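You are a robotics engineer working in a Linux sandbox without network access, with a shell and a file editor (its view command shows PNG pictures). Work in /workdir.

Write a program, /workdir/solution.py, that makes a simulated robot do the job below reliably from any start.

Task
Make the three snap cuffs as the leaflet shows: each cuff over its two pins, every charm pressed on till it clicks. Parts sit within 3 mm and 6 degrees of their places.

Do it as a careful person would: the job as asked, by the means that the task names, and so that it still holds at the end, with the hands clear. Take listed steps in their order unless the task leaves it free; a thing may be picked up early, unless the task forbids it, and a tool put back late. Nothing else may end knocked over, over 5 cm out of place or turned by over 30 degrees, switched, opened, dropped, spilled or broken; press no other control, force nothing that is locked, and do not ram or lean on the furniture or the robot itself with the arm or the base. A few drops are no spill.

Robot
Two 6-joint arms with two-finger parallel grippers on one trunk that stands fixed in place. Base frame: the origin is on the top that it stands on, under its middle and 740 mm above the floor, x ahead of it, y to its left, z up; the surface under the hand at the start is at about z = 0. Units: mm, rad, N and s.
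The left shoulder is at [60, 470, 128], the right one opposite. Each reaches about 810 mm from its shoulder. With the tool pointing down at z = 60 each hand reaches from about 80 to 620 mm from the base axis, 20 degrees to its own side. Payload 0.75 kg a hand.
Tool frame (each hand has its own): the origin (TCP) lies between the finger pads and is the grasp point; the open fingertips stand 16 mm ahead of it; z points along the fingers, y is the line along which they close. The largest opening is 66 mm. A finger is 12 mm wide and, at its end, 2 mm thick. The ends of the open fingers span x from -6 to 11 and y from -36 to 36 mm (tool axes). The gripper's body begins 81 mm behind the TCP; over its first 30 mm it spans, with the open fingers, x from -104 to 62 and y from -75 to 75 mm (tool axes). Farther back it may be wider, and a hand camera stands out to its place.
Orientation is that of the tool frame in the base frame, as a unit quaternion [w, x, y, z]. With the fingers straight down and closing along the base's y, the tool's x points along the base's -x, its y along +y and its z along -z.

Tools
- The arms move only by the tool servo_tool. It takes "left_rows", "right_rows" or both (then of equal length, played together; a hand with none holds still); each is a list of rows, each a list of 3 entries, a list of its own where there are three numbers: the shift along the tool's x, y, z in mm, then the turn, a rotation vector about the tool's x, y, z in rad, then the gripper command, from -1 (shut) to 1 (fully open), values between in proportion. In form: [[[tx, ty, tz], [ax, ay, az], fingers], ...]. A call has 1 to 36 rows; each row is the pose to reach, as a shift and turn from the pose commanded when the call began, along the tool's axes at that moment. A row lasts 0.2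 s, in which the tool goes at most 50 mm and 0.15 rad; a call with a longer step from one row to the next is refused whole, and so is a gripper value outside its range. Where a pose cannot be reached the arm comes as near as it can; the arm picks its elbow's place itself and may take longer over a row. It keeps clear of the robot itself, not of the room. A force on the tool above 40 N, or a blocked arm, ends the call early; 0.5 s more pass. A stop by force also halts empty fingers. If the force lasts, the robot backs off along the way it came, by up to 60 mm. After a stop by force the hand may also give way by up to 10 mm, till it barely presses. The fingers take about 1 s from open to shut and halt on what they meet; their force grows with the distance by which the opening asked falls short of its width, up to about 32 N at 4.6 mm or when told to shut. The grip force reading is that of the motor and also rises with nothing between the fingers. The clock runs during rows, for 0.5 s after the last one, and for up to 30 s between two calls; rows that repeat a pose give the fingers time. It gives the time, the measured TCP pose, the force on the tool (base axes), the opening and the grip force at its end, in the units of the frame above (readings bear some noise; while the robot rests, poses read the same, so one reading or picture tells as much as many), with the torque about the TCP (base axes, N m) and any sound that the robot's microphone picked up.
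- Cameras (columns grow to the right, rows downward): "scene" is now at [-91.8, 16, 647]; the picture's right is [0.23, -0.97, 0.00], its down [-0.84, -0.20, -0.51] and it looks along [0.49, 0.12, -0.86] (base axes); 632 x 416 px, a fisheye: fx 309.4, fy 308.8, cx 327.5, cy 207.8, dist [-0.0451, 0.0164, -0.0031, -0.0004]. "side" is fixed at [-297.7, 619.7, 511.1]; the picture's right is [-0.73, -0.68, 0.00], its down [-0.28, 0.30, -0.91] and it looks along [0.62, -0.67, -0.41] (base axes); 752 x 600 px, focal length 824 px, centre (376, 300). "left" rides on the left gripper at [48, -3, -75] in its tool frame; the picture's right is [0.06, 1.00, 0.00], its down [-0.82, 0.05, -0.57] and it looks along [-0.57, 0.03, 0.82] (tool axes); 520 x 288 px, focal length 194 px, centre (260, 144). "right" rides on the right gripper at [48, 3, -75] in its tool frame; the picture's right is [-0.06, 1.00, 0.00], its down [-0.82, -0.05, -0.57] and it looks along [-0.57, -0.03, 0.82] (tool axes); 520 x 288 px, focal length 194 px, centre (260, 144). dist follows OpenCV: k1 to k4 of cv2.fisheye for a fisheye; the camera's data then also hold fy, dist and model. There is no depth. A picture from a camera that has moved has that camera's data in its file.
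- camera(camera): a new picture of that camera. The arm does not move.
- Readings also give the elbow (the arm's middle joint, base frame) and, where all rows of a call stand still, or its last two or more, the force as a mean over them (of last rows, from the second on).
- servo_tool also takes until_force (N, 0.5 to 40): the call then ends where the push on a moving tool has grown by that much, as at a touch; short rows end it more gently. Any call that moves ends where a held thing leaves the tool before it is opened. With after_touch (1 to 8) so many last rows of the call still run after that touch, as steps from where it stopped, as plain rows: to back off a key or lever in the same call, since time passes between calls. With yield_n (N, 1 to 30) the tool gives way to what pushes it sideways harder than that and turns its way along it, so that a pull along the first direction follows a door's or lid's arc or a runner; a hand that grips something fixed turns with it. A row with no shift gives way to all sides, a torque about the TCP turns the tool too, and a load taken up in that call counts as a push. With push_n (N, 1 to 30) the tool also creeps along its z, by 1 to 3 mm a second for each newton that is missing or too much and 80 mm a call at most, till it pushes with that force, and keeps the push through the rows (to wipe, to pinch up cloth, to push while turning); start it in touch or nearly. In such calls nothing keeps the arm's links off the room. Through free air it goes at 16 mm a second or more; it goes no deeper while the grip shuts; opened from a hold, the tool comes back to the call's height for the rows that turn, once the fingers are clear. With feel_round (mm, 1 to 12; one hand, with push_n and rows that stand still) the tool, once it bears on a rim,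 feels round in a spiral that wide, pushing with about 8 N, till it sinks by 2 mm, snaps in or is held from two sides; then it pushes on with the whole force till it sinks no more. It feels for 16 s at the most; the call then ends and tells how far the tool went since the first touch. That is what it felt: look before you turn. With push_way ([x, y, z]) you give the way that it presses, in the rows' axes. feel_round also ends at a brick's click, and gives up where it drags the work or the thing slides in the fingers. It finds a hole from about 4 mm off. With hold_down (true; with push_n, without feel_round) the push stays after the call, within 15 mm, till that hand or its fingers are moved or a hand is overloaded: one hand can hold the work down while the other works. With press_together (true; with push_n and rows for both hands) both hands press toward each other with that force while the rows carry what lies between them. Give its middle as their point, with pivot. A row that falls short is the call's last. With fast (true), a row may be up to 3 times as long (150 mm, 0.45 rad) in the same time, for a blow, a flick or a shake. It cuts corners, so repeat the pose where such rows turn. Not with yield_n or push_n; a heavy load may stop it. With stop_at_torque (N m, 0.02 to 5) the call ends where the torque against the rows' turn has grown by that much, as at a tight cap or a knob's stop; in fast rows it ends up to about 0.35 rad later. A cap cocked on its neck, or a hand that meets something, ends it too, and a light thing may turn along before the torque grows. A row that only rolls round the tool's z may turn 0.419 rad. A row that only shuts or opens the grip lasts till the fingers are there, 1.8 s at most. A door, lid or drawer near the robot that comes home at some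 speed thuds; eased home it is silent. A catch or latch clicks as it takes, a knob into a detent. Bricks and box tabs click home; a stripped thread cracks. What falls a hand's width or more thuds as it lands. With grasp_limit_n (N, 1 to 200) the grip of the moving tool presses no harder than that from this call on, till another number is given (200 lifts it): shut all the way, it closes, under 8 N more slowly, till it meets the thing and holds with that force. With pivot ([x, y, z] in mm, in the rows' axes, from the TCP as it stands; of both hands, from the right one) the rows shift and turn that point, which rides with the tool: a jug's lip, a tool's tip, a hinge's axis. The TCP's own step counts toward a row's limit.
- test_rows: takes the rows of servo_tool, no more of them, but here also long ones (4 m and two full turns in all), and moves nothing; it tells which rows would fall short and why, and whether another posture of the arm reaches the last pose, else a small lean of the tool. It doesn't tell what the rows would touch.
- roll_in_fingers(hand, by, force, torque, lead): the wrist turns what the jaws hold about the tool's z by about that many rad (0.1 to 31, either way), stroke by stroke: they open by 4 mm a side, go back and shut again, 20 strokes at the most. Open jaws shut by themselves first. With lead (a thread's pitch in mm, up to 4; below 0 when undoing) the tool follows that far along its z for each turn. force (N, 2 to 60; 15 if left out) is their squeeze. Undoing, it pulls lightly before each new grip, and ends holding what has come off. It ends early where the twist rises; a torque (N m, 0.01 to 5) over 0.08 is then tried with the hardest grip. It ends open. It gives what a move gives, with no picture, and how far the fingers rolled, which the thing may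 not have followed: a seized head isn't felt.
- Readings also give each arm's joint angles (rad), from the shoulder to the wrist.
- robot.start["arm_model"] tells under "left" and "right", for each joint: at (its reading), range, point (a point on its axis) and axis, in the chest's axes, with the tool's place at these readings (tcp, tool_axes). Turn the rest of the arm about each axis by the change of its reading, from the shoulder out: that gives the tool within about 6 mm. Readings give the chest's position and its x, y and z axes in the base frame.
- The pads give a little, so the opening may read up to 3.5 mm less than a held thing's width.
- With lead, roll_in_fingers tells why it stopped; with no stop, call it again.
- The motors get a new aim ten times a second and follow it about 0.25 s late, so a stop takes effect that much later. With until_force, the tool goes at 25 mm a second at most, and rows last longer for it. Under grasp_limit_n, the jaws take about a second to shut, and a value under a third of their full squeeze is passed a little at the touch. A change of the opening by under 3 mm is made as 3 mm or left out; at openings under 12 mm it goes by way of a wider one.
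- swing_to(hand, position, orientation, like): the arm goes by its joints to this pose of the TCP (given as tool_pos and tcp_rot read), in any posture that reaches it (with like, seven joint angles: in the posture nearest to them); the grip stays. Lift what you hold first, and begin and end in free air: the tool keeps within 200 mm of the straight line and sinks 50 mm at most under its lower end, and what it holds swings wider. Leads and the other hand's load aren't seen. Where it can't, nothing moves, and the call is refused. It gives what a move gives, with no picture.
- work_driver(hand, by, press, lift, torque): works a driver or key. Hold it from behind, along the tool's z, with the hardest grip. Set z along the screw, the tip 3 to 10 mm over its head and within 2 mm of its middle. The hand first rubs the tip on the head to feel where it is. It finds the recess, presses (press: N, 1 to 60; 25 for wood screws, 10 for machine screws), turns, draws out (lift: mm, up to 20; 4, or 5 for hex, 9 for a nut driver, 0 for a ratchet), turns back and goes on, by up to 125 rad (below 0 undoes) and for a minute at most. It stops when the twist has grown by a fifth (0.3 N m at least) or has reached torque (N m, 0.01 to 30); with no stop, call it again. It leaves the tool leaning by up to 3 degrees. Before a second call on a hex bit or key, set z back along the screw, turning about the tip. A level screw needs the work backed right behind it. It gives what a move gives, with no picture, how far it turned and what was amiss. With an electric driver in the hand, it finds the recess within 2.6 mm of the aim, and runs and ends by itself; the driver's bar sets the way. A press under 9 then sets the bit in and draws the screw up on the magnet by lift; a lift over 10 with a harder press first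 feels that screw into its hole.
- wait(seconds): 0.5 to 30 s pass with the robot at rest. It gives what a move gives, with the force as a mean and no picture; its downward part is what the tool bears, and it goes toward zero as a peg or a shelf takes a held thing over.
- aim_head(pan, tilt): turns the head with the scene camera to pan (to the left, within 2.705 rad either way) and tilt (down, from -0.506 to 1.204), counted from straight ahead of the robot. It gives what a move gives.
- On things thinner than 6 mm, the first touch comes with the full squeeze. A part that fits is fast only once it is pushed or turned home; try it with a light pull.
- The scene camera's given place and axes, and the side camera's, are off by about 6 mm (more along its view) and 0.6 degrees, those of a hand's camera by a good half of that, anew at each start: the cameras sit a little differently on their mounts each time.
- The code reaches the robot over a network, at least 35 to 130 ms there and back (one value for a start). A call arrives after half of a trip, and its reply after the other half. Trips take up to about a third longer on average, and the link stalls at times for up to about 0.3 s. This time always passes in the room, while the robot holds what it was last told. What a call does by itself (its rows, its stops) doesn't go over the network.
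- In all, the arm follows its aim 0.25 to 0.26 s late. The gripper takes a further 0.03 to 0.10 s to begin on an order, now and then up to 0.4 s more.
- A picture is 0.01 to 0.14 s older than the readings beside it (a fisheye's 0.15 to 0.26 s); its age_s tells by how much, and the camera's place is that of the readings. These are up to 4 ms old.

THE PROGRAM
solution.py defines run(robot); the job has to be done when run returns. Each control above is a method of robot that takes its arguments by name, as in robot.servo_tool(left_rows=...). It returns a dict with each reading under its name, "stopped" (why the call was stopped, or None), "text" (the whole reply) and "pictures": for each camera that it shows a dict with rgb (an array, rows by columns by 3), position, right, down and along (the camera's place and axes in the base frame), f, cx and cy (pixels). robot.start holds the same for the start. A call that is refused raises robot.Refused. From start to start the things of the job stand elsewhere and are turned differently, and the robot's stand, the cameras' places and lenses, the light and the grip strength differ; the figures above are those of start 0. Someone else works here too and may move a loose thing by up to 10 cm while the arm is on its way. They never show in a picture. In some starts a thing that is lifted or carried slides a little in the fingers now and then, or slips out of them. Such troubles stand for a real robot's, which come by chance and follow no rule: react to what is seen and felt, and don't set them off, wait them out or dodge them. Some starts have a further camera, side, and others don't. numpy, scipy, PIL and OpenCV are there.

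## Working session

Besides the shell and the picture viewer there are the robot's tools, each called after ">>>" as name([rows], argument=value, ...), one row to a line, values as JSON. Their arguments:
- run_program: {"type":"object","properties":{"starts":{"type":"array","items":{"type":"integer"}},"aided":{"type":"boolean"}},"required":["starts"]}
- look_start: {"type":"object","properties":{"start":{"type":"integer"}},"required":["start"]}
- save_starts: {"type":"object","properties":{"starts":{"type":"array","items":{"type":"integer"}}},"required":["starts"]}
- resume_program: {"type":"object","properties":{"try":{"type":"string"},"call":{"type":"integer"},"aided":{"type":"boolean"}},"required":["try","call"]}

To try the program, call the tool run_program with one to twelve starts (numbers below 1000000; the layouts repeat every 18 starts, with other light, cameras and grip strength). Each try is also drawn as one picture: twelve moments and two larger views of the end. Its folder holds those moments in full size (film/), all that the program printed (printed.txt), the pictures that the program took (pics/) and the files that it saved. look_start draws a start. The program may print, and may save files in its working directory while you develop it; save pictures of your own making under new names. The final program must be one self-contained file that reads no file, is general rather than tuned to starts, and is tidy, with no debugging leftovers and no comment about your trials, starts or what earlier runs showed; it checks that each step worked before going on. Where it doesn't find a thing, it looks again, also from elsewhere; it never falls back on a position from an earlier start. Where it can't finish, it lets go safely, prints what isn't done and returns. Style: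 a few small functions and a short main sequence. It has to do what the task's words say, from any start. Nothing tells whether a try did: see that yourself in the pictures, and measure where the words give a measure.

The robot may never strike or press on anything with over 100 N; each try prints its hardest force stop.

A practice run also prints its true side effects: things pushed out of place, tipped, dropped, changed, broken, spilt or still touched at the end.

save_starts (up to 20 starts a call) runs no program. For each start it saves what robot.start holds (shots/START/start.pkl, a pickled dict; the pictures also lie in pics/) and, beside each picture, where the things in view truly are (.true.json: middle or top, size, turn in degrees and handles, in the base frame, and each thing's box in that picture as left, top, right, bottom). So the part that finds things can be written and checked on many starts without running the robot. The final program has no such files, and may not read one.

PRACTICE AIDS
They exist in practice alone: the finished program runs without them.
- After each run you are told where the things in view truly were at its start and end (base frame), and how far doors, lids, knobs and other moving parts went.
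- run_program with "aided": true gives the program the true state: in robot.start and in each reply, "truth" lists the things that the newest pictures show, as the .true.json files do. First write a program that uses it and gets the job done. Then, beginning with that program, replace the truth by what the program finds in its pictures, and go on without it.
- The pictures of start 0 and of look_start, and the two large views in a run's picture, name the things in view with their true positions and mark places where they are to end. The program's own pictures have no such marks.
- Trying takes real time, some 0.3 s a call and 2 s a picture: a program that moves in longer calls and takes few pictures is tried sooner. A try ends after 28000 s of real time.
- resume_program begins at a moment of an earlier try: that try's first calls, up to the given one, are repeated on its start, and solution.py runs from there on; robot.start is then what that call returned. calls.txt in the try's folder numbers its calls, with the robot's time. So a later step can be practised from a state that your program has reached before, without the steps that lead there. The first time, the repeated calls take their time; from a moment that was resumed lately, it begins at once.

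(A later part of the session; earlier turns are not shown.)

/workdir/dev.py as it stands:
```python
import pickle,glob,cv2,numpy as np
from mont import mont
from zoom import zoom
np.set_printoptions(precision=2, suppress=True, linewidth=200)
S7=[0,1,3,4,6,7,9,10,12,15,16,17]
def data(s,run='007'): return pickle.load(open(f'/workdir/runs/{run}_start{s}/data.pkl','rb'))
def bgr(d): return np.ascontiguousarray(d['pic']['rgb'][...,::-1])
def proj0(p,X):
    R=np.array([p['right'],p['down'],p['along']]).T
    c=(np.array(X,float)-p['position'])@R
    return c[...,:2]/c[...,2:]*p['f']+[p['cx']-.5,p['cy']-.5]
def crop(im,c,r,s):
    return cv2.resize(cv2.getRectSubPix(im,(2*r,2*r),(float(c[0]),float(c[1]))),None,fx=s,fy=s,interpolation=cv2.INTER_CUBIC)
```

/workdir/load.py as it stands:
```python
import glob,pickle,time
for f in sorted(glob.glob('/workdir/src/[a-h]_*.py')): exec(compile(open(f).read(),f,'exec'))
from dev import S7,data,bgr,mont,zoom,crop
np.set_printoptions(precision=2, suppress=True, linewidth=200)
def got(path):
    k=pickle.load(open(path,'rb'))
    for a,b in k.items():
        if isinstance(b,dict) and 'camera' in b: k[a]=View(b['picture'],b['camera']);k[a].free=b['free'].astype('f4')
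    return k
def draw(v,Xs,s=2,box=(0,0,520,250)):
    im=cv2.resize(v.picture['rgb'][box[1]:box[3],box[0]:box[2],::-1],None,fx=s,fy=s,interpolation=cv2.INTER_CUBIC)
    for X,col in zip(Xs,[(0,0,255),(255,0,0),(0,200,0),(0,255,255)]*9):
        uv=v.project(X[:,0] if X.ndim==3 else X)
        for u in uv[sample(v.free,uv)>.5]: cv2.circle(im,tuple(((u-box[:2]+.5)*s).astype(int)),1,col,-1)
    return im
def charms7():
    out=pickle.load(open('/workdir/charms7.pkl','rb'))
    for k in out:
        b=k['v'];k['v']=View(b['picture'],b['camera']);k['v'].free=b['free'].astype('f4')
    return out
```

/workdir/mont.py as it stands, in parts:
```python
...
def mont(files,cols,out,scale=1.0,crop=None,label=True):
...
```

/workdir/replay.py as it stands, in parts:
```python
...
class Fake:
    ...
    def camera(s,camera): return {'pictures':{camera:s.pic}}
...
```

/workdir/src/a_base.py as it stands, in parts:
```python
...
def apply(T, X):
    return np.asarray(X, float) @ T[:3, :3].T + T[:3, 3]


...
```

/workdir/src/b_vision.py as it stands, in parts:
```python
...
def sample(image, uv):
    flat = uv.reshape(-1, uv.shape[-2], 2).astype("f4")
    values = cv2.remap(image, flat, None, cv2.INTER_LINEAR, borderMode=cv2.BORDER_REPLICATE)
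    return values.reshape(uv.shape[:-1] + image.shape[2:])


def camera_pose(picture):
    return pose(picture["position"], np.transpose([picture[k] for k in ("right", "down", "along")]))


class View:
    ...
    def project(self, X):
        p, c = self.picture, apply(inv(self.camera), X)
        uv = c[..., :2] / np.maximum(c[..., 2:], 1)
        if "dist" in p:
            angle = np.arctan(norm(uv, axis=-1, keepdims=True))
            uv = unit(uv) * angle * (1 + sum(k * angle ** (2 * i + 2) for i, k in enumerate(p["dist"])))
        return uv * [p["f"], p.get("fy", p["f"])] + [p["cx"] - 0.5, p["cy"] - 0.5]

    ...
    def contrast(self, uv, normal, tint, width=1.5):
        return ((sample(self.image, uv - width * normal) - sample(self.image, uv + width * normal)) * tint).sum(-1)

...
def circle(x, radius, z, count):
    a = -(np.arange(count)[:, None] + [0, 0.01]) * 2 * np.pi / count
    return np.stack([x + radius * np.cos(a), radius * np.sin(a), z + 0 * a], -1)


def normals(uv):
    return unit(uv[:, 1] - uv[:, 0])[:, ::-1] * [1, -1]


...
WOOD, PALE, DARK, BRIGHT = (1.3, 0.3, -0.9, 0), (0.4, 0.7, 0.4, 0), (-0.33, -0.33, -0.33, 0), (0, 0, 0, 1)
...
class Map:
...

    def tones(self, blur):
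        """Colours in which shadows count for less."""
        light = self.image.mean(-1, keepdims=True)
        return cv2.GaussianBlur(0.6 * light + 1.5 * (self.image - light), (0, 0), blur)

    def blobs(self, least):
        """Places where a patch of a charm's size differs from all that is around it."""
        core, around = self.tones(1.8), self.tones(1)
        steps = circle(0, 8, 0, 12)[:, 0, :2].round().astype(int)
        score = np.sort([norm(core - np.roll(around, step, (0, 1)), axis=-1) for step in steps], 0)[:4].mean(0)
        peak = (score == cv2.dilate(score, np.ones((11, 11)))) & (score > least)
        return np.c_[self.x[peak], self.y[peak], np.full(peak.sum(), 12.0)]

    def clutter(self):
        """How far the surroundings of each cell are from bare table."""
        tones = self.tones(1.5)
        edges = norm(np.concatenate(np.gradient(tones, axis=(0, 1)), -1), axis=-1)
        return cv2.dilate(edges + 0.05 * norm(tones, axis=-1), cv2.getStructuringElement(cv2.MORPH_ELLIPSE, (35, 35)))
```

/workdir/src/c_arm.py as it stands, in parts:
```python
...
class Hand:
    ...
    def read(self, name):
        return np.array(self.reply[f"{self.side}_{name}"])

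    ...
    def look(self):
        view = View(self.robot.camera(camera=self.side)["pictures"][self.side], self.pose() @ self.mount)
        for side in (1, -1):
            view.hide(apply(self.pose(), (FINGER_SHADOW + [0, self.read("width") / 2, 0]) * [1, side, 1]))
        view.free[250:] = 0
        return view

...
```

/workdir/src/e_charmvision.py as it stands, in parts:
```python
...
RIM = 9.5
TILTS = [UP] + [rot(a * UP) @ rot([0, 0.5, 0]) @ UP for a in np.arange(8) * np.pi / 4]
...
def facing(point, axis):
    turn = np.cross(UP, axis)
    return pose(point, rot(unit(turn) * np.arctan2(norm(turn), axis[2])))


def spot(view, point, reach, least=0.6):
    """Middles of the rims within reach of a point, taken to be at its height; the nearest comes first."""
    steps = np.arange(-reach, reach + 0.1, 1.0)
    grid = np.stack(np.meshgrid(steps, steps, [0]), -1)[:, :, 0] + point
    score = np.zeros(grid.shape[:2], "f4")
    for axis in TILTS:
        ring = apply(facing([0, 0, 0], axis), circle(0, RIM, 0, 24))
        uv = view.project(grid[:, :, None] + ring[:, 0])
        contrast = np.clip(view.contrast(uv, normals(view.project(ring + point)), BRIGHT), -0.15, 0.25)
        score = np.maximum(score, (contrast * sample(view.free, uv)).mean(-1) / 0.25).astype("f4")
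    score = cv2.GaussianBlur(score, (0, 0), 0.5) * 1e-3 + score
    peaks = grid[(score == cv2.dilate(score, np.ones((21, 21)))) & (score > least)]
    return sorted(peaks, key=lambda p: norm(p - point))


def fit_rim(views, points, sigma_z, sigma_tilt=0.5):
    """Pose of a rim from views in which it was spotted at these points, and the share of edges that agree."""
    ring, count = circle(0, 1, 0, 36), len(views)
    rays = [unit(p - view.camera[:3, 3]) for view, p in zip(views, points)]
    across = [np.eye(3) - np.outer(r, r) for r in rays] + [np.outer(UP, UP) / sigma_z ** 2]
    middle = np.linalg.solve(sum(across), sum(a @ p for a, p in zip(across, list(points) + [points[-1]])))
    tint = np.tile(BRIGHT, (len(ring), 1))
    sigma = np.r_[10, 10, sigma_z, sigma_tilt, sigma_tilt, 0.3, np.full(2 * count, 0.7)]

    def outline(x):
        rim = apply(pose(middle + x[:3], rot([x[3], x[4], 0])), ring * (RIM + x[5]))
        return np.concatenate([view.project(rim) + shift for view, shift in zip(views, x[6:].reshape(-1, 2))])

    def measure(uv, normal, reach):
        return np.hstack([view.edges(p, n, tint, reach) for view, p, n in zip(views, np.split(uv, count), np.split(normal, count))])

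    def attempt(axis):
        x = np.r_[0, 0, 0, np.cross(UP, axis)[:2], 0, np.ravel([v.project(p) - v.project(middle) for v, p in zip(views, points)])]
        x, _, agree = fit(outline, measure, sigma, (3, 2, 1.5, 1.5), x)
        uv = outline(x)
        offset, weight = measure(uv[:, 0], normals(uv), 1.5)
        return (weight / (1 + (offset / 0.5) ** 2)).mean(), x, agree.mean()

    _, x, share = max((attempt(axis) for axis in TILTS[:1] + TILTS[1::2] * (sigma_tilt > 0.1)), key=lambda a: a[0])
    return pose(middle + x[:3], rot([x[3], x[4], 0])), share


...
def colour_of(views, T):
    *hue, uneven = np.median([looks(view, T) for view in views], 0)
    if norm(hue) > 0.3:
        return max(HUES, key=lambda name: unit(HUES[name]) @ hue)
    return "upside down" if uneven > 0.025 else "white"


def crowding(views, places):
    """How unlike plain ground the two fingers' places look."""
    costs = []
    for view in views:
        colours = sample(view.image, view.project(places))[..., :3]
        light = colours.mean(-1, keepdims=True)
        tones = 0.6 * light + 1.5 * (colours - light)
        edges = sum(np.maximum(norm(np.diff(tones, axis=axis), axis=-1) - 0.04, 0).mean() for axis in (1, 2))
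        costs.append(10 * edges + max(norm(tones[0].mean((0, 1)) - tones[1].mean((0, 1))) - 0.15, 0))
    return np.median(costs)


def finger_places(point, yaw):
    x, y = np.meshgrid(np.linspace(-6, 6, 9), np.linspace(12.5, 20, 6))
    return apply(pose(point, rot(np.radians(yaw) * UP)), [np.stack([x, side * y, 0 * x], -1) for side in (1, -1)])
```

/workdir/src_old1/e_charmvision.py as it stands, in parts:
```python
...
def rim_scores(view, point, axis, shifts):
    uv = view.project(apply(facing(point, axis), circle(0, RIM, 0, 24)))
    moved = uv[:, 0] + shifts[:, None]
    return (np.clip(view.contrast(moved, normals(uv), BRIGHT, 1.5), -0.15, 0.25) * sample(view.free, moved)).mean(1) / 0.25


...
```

View /workdir/v/a.png

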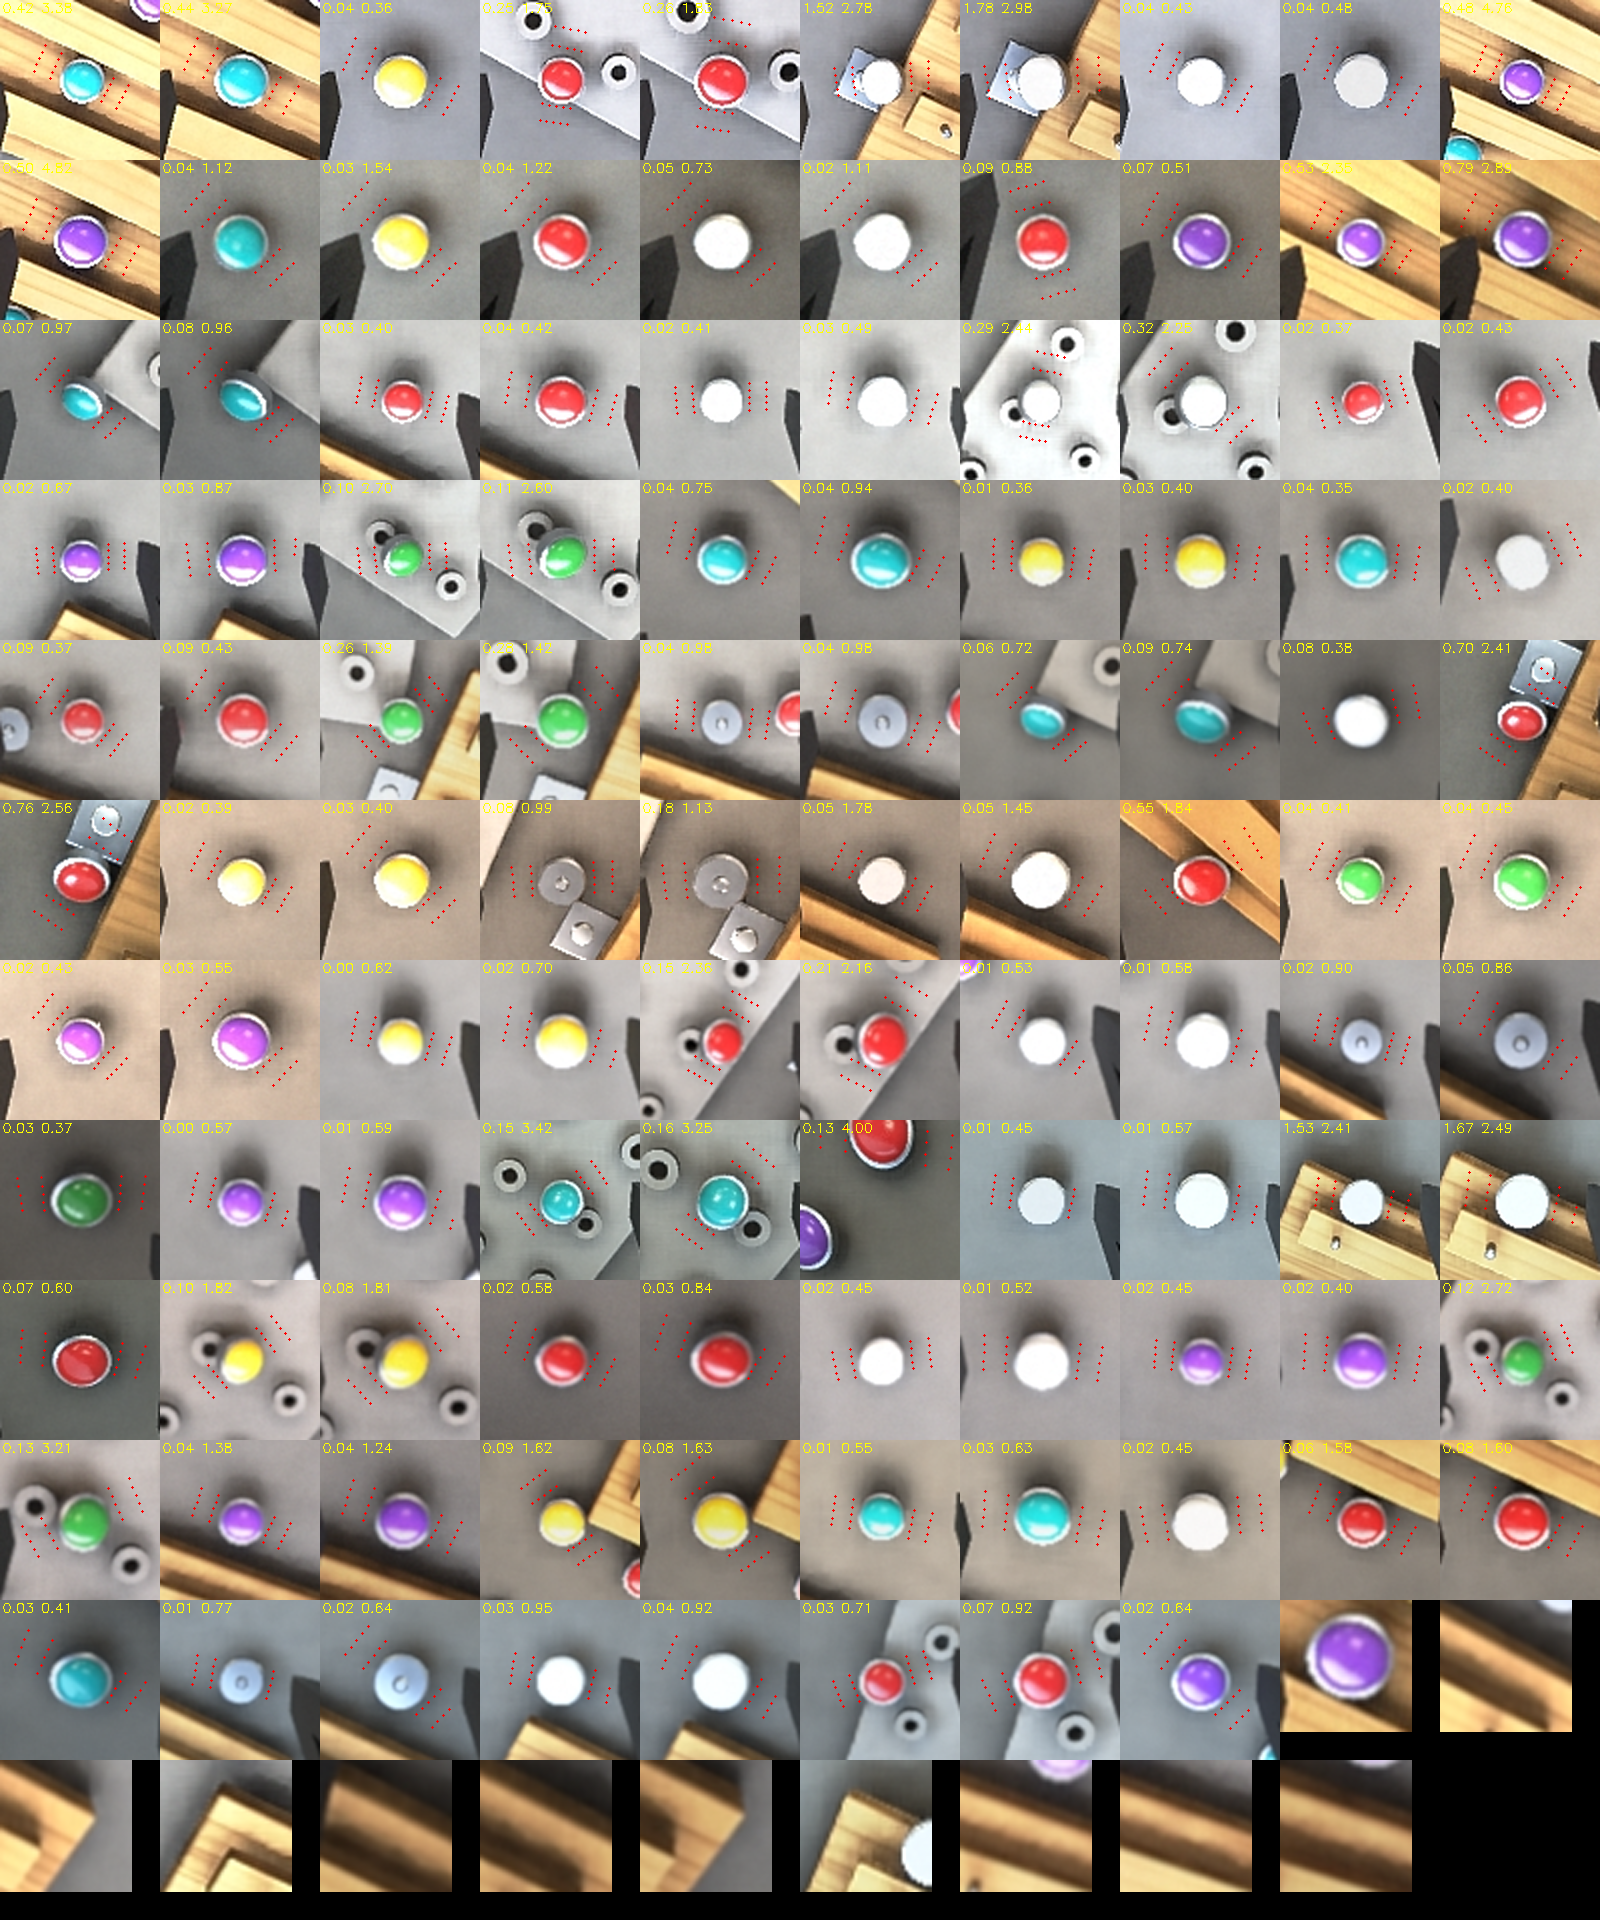

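```bash
cd /workdir; python - <<'E'
s=open('src/e_charmvision.py').read()
a=s.index('def spot(');b=s.index('def fit_rim')
s=s[:a]+'''def rim_scores(view, points):
    """How much like a bright, round rim the picture is at each point."""
    scores = []
    for axis in TILTS:
        ring = apply(facing([0, 0, 0], axis), circle(0, RIM, 0, 24))
        uv, normal = view.project(points[..., None, :] + ring[:, 0]), normals(view.project(ring + points.reshape(-1, 3).mean(0)))
        across, along = view.contrast(uv, normal, BRIGHT), view.contrast(uv, normal[:, ::-1] * [1, -1], BRIGHT)
        scores.append((np.clip(across - 1.5 * abs(along), -0.15, 0.2) * sample(view.free, uv)).mean(-1) / 0.2)
    return np.max(scores, 0)


def spot(view, point, reach, least=0.45):
    """Middles of the rims within reach of a point, taken to be at its height; the nearest comes first."""
    steps = np.arange(-reach, reach + 0.1, 1.0)
    grid = np.stack(np.meshgrid(steps, steps, [0]), -1)[:, :, 0] + point
    score = rim_scores(view, grid)
    score = score + 0.01 * cv2.GaussianBlur(score, (0, 0), 1)
    peaks = grid[(score == cv2.dilate(score, np.ones((21, 21)))) & (score > least)]
    return sorted(peaks, key=lambda p: norm(p - point))


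'''+s[b:]
s=s.replace('''uneven > 0.025''','''uneven > 0.035''')
a=s.index('def crowding(');b=s.index('def finger_places')
s=s[:a]+'''def crowding(views, places):
    """How unlike plain ground the two fingers' places look."""
    costs = []
    for view in views:
        uv = view.project(places)
        tones = toned(sample(view.image, uv)[..., :3])
        edges = sum(np.maximum(norm(np.diff(tones, axis=axis), axis=-1) - 0.04, 0).mean() for axis in (1, 2))
        if sample(view.free, uv).min() > 0.5:
            costs.append(10 * edges + max(norm(tones[0].mean((0, 1)) - tones[1].mean((0, 1))) - 0.15, 0))
    return np.mean(costs) if costs else 0.5


'''+s[b:]
open('src/e_charmvision.py','w').write(s)
s=open('src/b_vision.py').read()
a=s.index('    def tones(');b=s.index('    def blobs(')
s=s[:a]+s[b:]
s=s.replace('self.tones(1.8), self.tones(1)','(cv2.GaussianBlur(toned(self.image), (0, 0), blur) for blur in (1.8, 1))').replace('self.tones(1.5)','cv2.GaussianBlur(toned(self.image), (0, 0), 1.5)')
s=s.replace('''def camera_pose(''','''def toned(colours):
    """Log colours in which shadows count for less."""
    light = colours.mean(-1, keepdims=True)
    return 0.6 * light + 1.5 * (colours - light)


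def camera_pose(''')
open('src/b_vision.py','w').write(s)
E
cat > t.py <<'E'
from load import *
C=charms7();tp=[];fp=[];t0=time.time()
def sc(v,p): return rim_scores(v,p[None,None])[0,0]
for c in C:
    v=c['v'];p0=np.array(c['t']['centre'])+UP*3;p0[2]=12
    if norm(v.camera[:3,3]-p0)<125: continue
    P=spot(v,p0+[5,-5,0],35,.2);others=[np.array(k['t']['centre']) for k in C if k['s']==c['s']]
    for p in P:
        d=min(norm((p-o)[:2]) for o in others);(fp if d>10 else tp).append((sc(v,p),fit_rim([v],[p],5)[1],crop(v.picture['rgb'][...,::-1].copy(),v.project(p),22,3)))
fp.sort(key=lambda a:-a[0]);tp.sort(key=lambda a:a[0]);print(time.time()-t0)
for L in (tp,fp): print([(round(float(a[0]),2),round(float(a[1]),2)) for a in L[:22]],len(L))
mont([a[2] for a in tp[:22]+fp[:11]],11,'v/a.png')
E
python t.py
```

```text
42.361966133117676
[(0.25, 0.39), (0.26, 0.69), (0.48, 0.86), (0.52, 0.5), (0.53, 1.0), (0.54, 1.0), (0.55, 0.58), (0.55, 0.83), (0.56, 0.86), (0.57, 0.92), (0.57, 0.56), (0.58, 0.61), (0.59, 0.94), (0.59, 0.86), (0.59, 0.81), (0.61, 0.89), (0.61, 0.83), (0.63, 0.92), (0.64, 0.89), (0.64, 0.94), (0.66, 0.92), (0.66, 0.89)] 240
[(0.68, 0.86), (0.66, 0.86), (0.59, 0.64), (0.57, 0.53), (0.48, 0.53), (0.46, 0.39), (0.44, 0.83), (0.44, 0.56), (0.43, 0.5), (0.43, 0.42), (0.43, 0.61), (0.42, 0.44), (0.41, 0.47), (0.4, 0.44), (0.4, 0.61), (0.39, 0.39), (0.39, 0.31), (0.39, 0.42), (0.39, 0.36), (0.38, 0.56), (0.38, 0.39), (0.38, 0.42)] 144
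```

View /workdir/v/a.png

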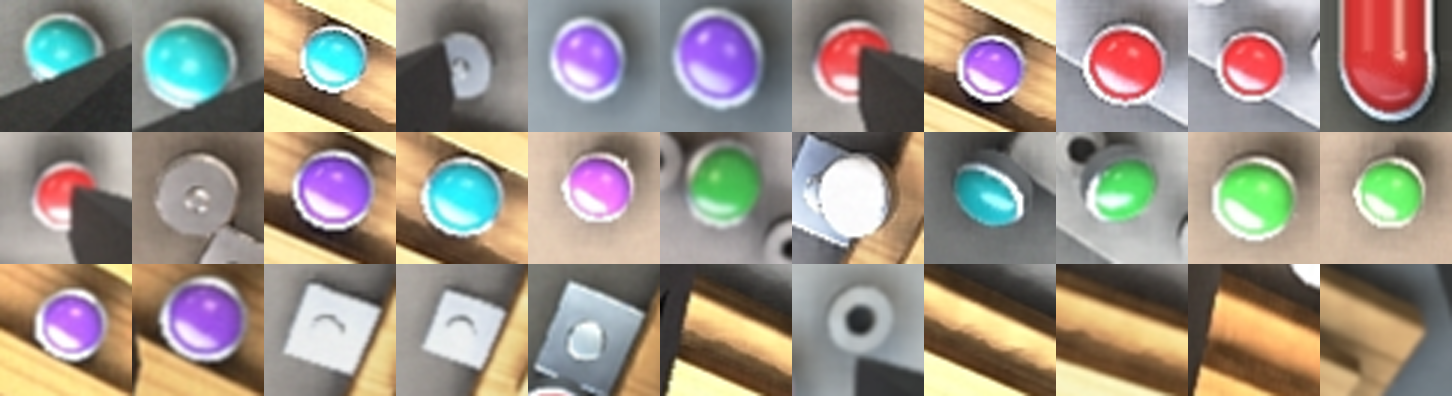

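```bash
cd /workdir; ls; ls src; wc -l src/*.py; cat mk; cat src/a_base.py
```

```text
__pycache__
cal7.pkl
cal7b.pkl
charms7.pkl
dev.py
e1.py
e2.py
e3.py
e4.py
e5.py
e6.py
e7.py
jig7.pkl
jig7b.pkl
lib0.py
load.py
mk
mkcharms.py
mont.py
mount.pkl
mounts7.pkl
pics
replay.py
runs
shots
solution.py
src
src_old1
start0
t.py
v
vis.py
zoom.py
a_base.py
b_vision.py
c_arm.py
d_calibrate.py
dbg.py
e_charmvision.py
x1.py
x2.py
x3.py
x4.py
x5.py
x6.py
   61 src/a_base.py
  213 src/b_vision.py
  194 src/c_arm.py
   76 src/d_calibrate.py
   13 src/dbg.py
   98 src/e_charmvision.py
   14 src/x1.py
   12 src/x2.py
   10 src/x3.py
   27 src/x4.py
   47 src/x5.py
   57 src/x6.py
  822 total
#!/bin/bash
cd /workdir; cat src/[a-h]_*.py src/dbg.py "$@" > solution.py; python -m py_compile solution.py
import itertools

import cv2
import numpy as np
from numpy.linalg import inv, norm
from scipy.optimize import least_squares
from scipy.spatial.transform import Rotation

# ---------------------------------------------------------------- geometry (mm, rad)

def rot(v):
    return Rotation.from_rotvec(v).as_matrix()


def rotvec(R):
    return Rotation.from_matrix(R[:3, :3]).as_rotvec()


def unit(v):
    return np.asarray(v, float) / (norm(v, axis=-1, keepdims=True) + 1e-12)


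def wrapped(angle):
    return (angle + np.pi) % (2 * np.pi) - np.pi


def pose(p=(0, 0, 0), R=np.eye(3)):
    T = np.eye(4)
    T[:3, :3], T[:3, 3] = R[:3, :3], p
    return T


def nudge(x):
    return pose(x[:3], rot(x[3:6]))


def apply(T, X):
    return np.asarray(X, float) @ T[:3, :3].T + T[:3, 3]


def shifted(T, d):
    return pose(T[:3, 3] + d, T)


def gap(A, B):
    """Shift and turn from pose A to pose B, in base axes."""
    return np.r_[B[:3, 3] - A[:3, 3], rotvec(B[:3, :3] @ A[:3, :3].T)]


def heading(T):
    return np.arctan2(T[1, 0], T[0, 0])


def downward(yaw, lean=0.0):
    """Fingers down, turned by yaw about the vertical and leaning toward the camera's side (degrees)."""
    return rot([0, 0, np.radians(yaw)]) @ rot([0, np.radians(lean), 0]) @ np.diag([-1.0, 1, -1])


UP = np.array([0, 0, 1.0])
TIP = pose([3, 0, 16])
JOINTS = [0, 1, 3, 4, 5, 6]
```

```bash
cd /workdir; cat src/b_vision.py
```

```text
# ---------------------------------------------------------------- pictures and outline fitting

def sample(image, uv):
    flat = uv.reshape(-1, uv.shape[-2], 2).astype("f4")
    values = cv2.remap(image, flat, None, cv2.INTER_LINEAR, borderMode=cv2.BORDER_REPLICATE)
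    return values.reshape(uv.shape[:-1] + image.shape[2:])


def toned(colours):
    """Log colours in which shadows count for less."""
    light = colours.mean(-1, keepdims=True)
    return 0.6 * light + 1.5 * (colours - light)


def camera_pose(picture):
    return pose(picture["position"], np.transpose([picture[k] for k in ("right", "down", "along")]))


class View:
    """A picture as logs of red, green, blue and their maximum, the camera's pose, and the part that the fingers leave free."""

    def __init__(self, picture, camera):
        self.picture, self.camera = picture, camera
        self.image = np.log(np.dstack([picture["rgb"], picture["rgb"].max(-1)]).astype("f4") + 25)
        self.free = np.pad(np.ones(np.subtract(self.image.shape[:2], 6), "f4"), 3)

    def project(self, X):
        p, c = self.picture, apply(inv(self.camera), X)
        uv = c[..., :2] / np.maximum(c[..., 2:], 1)
        if "dist" in p:
            angle = np.arctan(norm(uv, axis=-1, keepdims=True))
            uv = unit(uv) * angle * (1 + sum(k * angle ** (2 * i + 2) for i, k in enumerate(p["dist"])))
        return uv * [p["f"], p.get("fy", p["f"])] + [p["cx"] - 0.5, p["cy"] - 0.5]

    def hide(self, X):
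        cv2.fillPoly(self.free, [self.project(X).round().astype("i4")], 0)
        cv2.polylines(self.free, [self.project(X).round().astype("i4")], True, 0, 7)

    def contrast(self, uv, normal, tint, width=1.5):
        return ((sample(self.image, uv - width * normal) - sample(self.image, uv + width * normal)) * tint).sum(-1)

    def edges(self, uv, normal, tint, reach):
        """Offset of the nearest strong fall of each tint along each normal, and its weight."""
        s = np.arange(-reach - 1.5, reach + 1.6, 0.5)
        profile = (sample(self.image, uv[:, None] + s[:, None] * normal[:, None]) * tint[:, None]).sum(-1)
        fall, s = np.maximum(profile[:, :-3] - profile[:, 3:], 0), s[:-3] + 0.75
        best = np.argmax(fall * np.exp(-0.5 * (s / (1.2 * reach)) ** 2), 1)
        peak = fall[np.arange(len(best)), best]
        w = np.maximum(fall - 0.6 * peak[:, None], 0) * (abs(s - s[best, None]) < 2.1) + 1e-9
        return w @ s / w.sum(1), np.minimum(peak / 0.1, 1) * (sample(self.free, uv) > 0.99)


def line(a, b, count):
    """Edge points, each with a second point just ahead of it; the inside lies to their right."""
    points = np.linspace(a, b, 2 * count + 1)[1::2]
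    return np.stack([points, points + 0.1 * unit(np.subtract(b, a))], 1)


def rectangle(x, half_x, half_y, z, step):
    corners = np.array([[x - half_x, half_y, z], [x + half_x, half_y, z], [x + half_x, -half_y, z], [x - half_x, -half_y, z]])
    return np.concatenate([line(a, b, max(4, int(norm(b - a) / step))) for a, b in zip(corners, np.roll(corners, -1, 0))])


def circle(x, radius, z, count):
    a = -(np.arange(count)[:, None] + [0, 0.01]) * 2 * np.pi / count
    return np.stack([x + radius * np.cos(a), radius * np.sin(a), z + 0 * a], -1)


def normals(uv):
    return unit(uv[:, 1] - uv[:, 0])[:, ::-1] * [1, -1]


def fit(outline, measure, sigma, reaches, x=None):
    """Robustly fit the parameters of outline(x) to edges; gives x, its information and the misses."""
    sigma = np.asarray(sigma, float)
    x, prior = np.zeros(len(sigma)) if x is None else x, np.diag(sigma ** -2)
    for reach in reaches:
        uv = outline(x)
        normal = normals(uv)
        offset, weight = measure(uv[:, 0], normal, reach)
        J = np.stack([((outline(x + e) - uv)[:, 0] * normal).sum(1) / e.sum() for e in np.diag(sigma / 1000)], 1)
        step = np.zeros(len(x))
        for _ in range(6):
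            weighted = J.T * 4 * weight / (1 + ((offset - J @ step) / max(0.5, reach / 4)) ** 2)
            step = np.linalg.solve(weighted @ J + prior, weighted @ offset - prior @ x)
        x = x + step
    return x, weighted @ J, (abs(offset - J @ step) < 0.8) & (weight > 0.4)


def locate(view, model, guess, sigma, search):
    """Pose of a model (edge points, tints) near a guess, its information, and the share of edges that agree."""
    points, tint = model
    ahead = apply(inv(view.camera) @ guess, points)[:, 0, 2] > 40
    points, tint = points[ahead], tint[ahead]

    def outline(x):
        return view.project(apply(guess @ nudge(x), points))

    uv = outline(np.zeros(6))
    normal, middle, best = normals(uv), view.project(guess[:3, 3]), []
    steps = np.arange(-search, search + 1, 2.0)
    shifts = np.stack(np.meshgrid(steps, steps), -1).reshape(-1, 1, 2)
    for turn, scale in itertools.product(*(((-0.06, -0.03, 0, 0.03, 0.06),) * 2 if search > 16 else ((0,), (0,)))):
        moved = (uv[:, 0] - middle) @ rot(turn * UP)[:2, :2] * (1 + scale) + middle + shifts
        score = (np.clip(view.contrast(moved, normal, tint, 2), -0.2, 0.2) * sample(view.free, moved)).sum(1)
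        best.append((score.max(), moved[score.argmax()]))
    found = max(best, key=lambda b: b[0])[1]
    x = fit(outline, lambda p, n, _: (((found - p) * n).sum(1), 0.02 * sample(view.free, found)), sigma, (20, 20))[0]
    x, information, agree = fit(outline, lambda p, n, r: view.edges(p, n, tint, r), sigma, (6, 4, 3, 2, 2), x)
    return guess @ nudge(x), information, agree.sum() / max(sample(view.free, outline(x)[:, 0]).sum(), 20)


def tinted(*parts):
    return np.concatenate([p for p, _ in parts]), np.concatenate([np.tile(t, (len(p), 1)) for p, t in parts])


# ---------------------------------------------------------------- the things

CUFFS = {"brown": (46, ("teal", "yellow", "teal")),
         "black": (0, ("red", "white", "white", "red")),
         "beige": (-46, ("purple", "green", "purple"))}
WOOD, PALE, DARK, BRIGHT = (1.3, 0.3, -0.9, 0), (0.4, 0.7, 0.4, 0), (-0.33, -0.33, -0.33, 0), (0, 0, 0, 1)
RING_TINT = {"brown": (-0.5, 0, 1, 0), "black": BRIGHT, "beige": (-1.3, -0.3, 1.4, 0)}
LEATHER = {"brown": (-0.1, -0.45, -0.65), "black": (-0.8, -0.8, -0.7), "beige": (0.7, 0.52, 0.2)}
FINGER = np.concatenate([line([7.9, 7.9, -14], [5.3, 2.6, -1.4], 10), line([3.5, 0, 0], [-3.3, 0, 0], 5),
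                         line([-5.3, 0.15, -1.5], [-15.5, 3.06, -30], 14)])
FINGER_SHADOW = np.array([[-26, 6, -60], [-4.8, 0, 0], [5, 0, 0], [5, 2, 0], [13.8, 19.7, -42], [13.8, 80, -42], [-43, 80, -60], [-43, 6, -60]])


def sockets(colour):
    count = len(CUFFS[colour][1])
    return 34 * (np.arange(count) - (count - 1) / 2)


def seat(jig, colour):
    """Pose of a cuff on its pins; a cuff's frame has x along it and its origin under its middle."""
    return jig @ pose([CUFFS[colour][0], 0, 20], rot(UP * np.pi / 2))


def rings(colour, places, eye):
    """Edges of socket rings that no side wall blurs from the eye."""
    points = np.concatenate([circle(x, 9, 7, 28) for x in places] + [circle(x, 3.1, 7, 10)[:, ::-1] for x in places])
    facing = (np.cross(UP, unit(points[:, 1] - points[:, 0])) * unit(eye - points[:, 0])).sum(1)
    return points[facing < 0.2], RING_TINT[colour]


def jig_model(covered=()):
    ridges = [(rectangle(x, 9, 104, 20, 8), PALE) for colour, (x, _) in CUFFS.items() if colour not in covered]
    return tinted((rectangle(0, 70, 115, 12, 4), WOOD), *ridges)


def box(u, v, half_u, half_v):
    return np.clip(0.5 - np.maximum(abs(u) - half_u, abs(v) - half_v) / 2, 0, 1)


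class Map:
    """The table from above, in cells of 2 mm, with colours relative to the bare table."""

    def __init__(self, view, z):
        self.x, self.y = np.mgrid[0:640:2, -560:400:2]
        image = sample(view.image, view.project(np.stack([self.x, self.y, z + 0 * self.x], -1)))[..., :3]
        self.image = image - np.median(image[40:230], (0, 1))

    def match(self, cues, turns, size=140):
        """Best place for a set of cues, each a map of likeness and a template that it should fill."""
        x, y = np.mgrid[-size:size + 1:2, -size:size + 1:2]
        best = []
        for a in np.radians(turns):
            score = 1
            for likeness, template in cues:
                kernel = template(x * np.cos(a) + y * np.sin(a), y * np.cos(a) - x * np.sin(a)).astype("f4")
                kernel /= kernel[kernel > 0].sum()
                score = score * cv2.filter2D(likeness.astype("f4"), -1, kernel, borderType=cv2.BORDER_CONSTANT).clip(0)
            best.append((score.max(), self.x.flat[score.argmax()], self.y.flat[score.argmax()], a))
        score, x, y, a = max(best)
        return pose([x, y, 0], rot(a * UP)), score ** (1 / len(cues))

    def find_jig(self):
        wood = np.clip((self.image[..., 0] - self.image[..., 2]) / 0.35, 0, 1)
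        return self.match([(wood, lambda u, v: 3 * box(u, v, 70, 115) - 2 * box(u, v, 84, 129))], np.arange(-30, 31, 1.5))

    def find_cuff(self, colour):
        def near_socket(u, v):
            return np.hypot(abs(u[..., None] - sockets(colour)).min(-1), v)

        miss = self.image - LEATHER[colour]
        light = miss.mean(-1)
        leather = np.exp(-(light / 0.6) ** 2 - (norm(miss - light[..., None], axis=-1) / 0.25) ** 2)
        metal = np.clip(1.3 - (self.image[..., 0] - self.image[..., 2]) / 0.3, 0, 1) * np.clip(1.5 + self.image[..., 2] / 0.3, 0, 1)
        return self.match([(leather, lambda u, v: 1.4 * box(u, v, 100, 9) * (near_socket(u, v) > 12) - 0.4 * box(u, v, 112, 20) * (near_socket(u, v) > 12)),
                           (metal, lambda u, v: 1.15 * (near_socket(u, v) < 8) - 0.15 * box(u, v, 100, 8))], np.arange(-90, 90, 2.5))

    def find_leaflet(self, jig):
        """The leaflet's foot edge; its x points into the leaflet."""
        light = cv2.GaussianBlur(self.image.mean(-1), (0, 0), 1)
        rise = np.clip((np.roll(light, -2, 0) - np.roll(light, 2, 0)) / 0.25, -1, 1) * (self.x > jig[0, 3] + 90)
        return self.match([(rise, lambda u, v: box(u, v, 2, 205))], np.arange(-24, 25, 1.0), 210)

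    def blobs(self, least):
        """Places where a patch of a charm's size differs from all that is around it."""
        core, around = (cv2.GaussianBlur(toned(self.image), (0, 0), blur) for blur in (1.8, 1))
        steps = circle(0, 8, 0, 12)[:, 0, :2].round().astype(int)
        score = np.sort([norm(core - np.roll(around, step, (0, 1)), axis=-1) for step in steps], 0)[:4].mean(0)
        peak = (score == cv2.dilate(score, np.ones((11, 11)))) & (score > least)
        return np.c_[self.x[peak], self.y[peak], np.full(peak.sum(), 12.0)]

    def clutter(self):
        """How far the surroundings of each cell are from bare table."""
        tones = cv2.GaussianBlur(toned(self.image), (0, 0), 1.5)
        edges = norm(np.concatenate(np.gradient(tones, axis=(0, 1)), -1), axis=-1)
        return cv2.dilate(edges + 0.05 * norm(tones, axis=-1), cv2.getStructuringElement(cv2.MORPH_ELLIPSE, (35, 35)))
```

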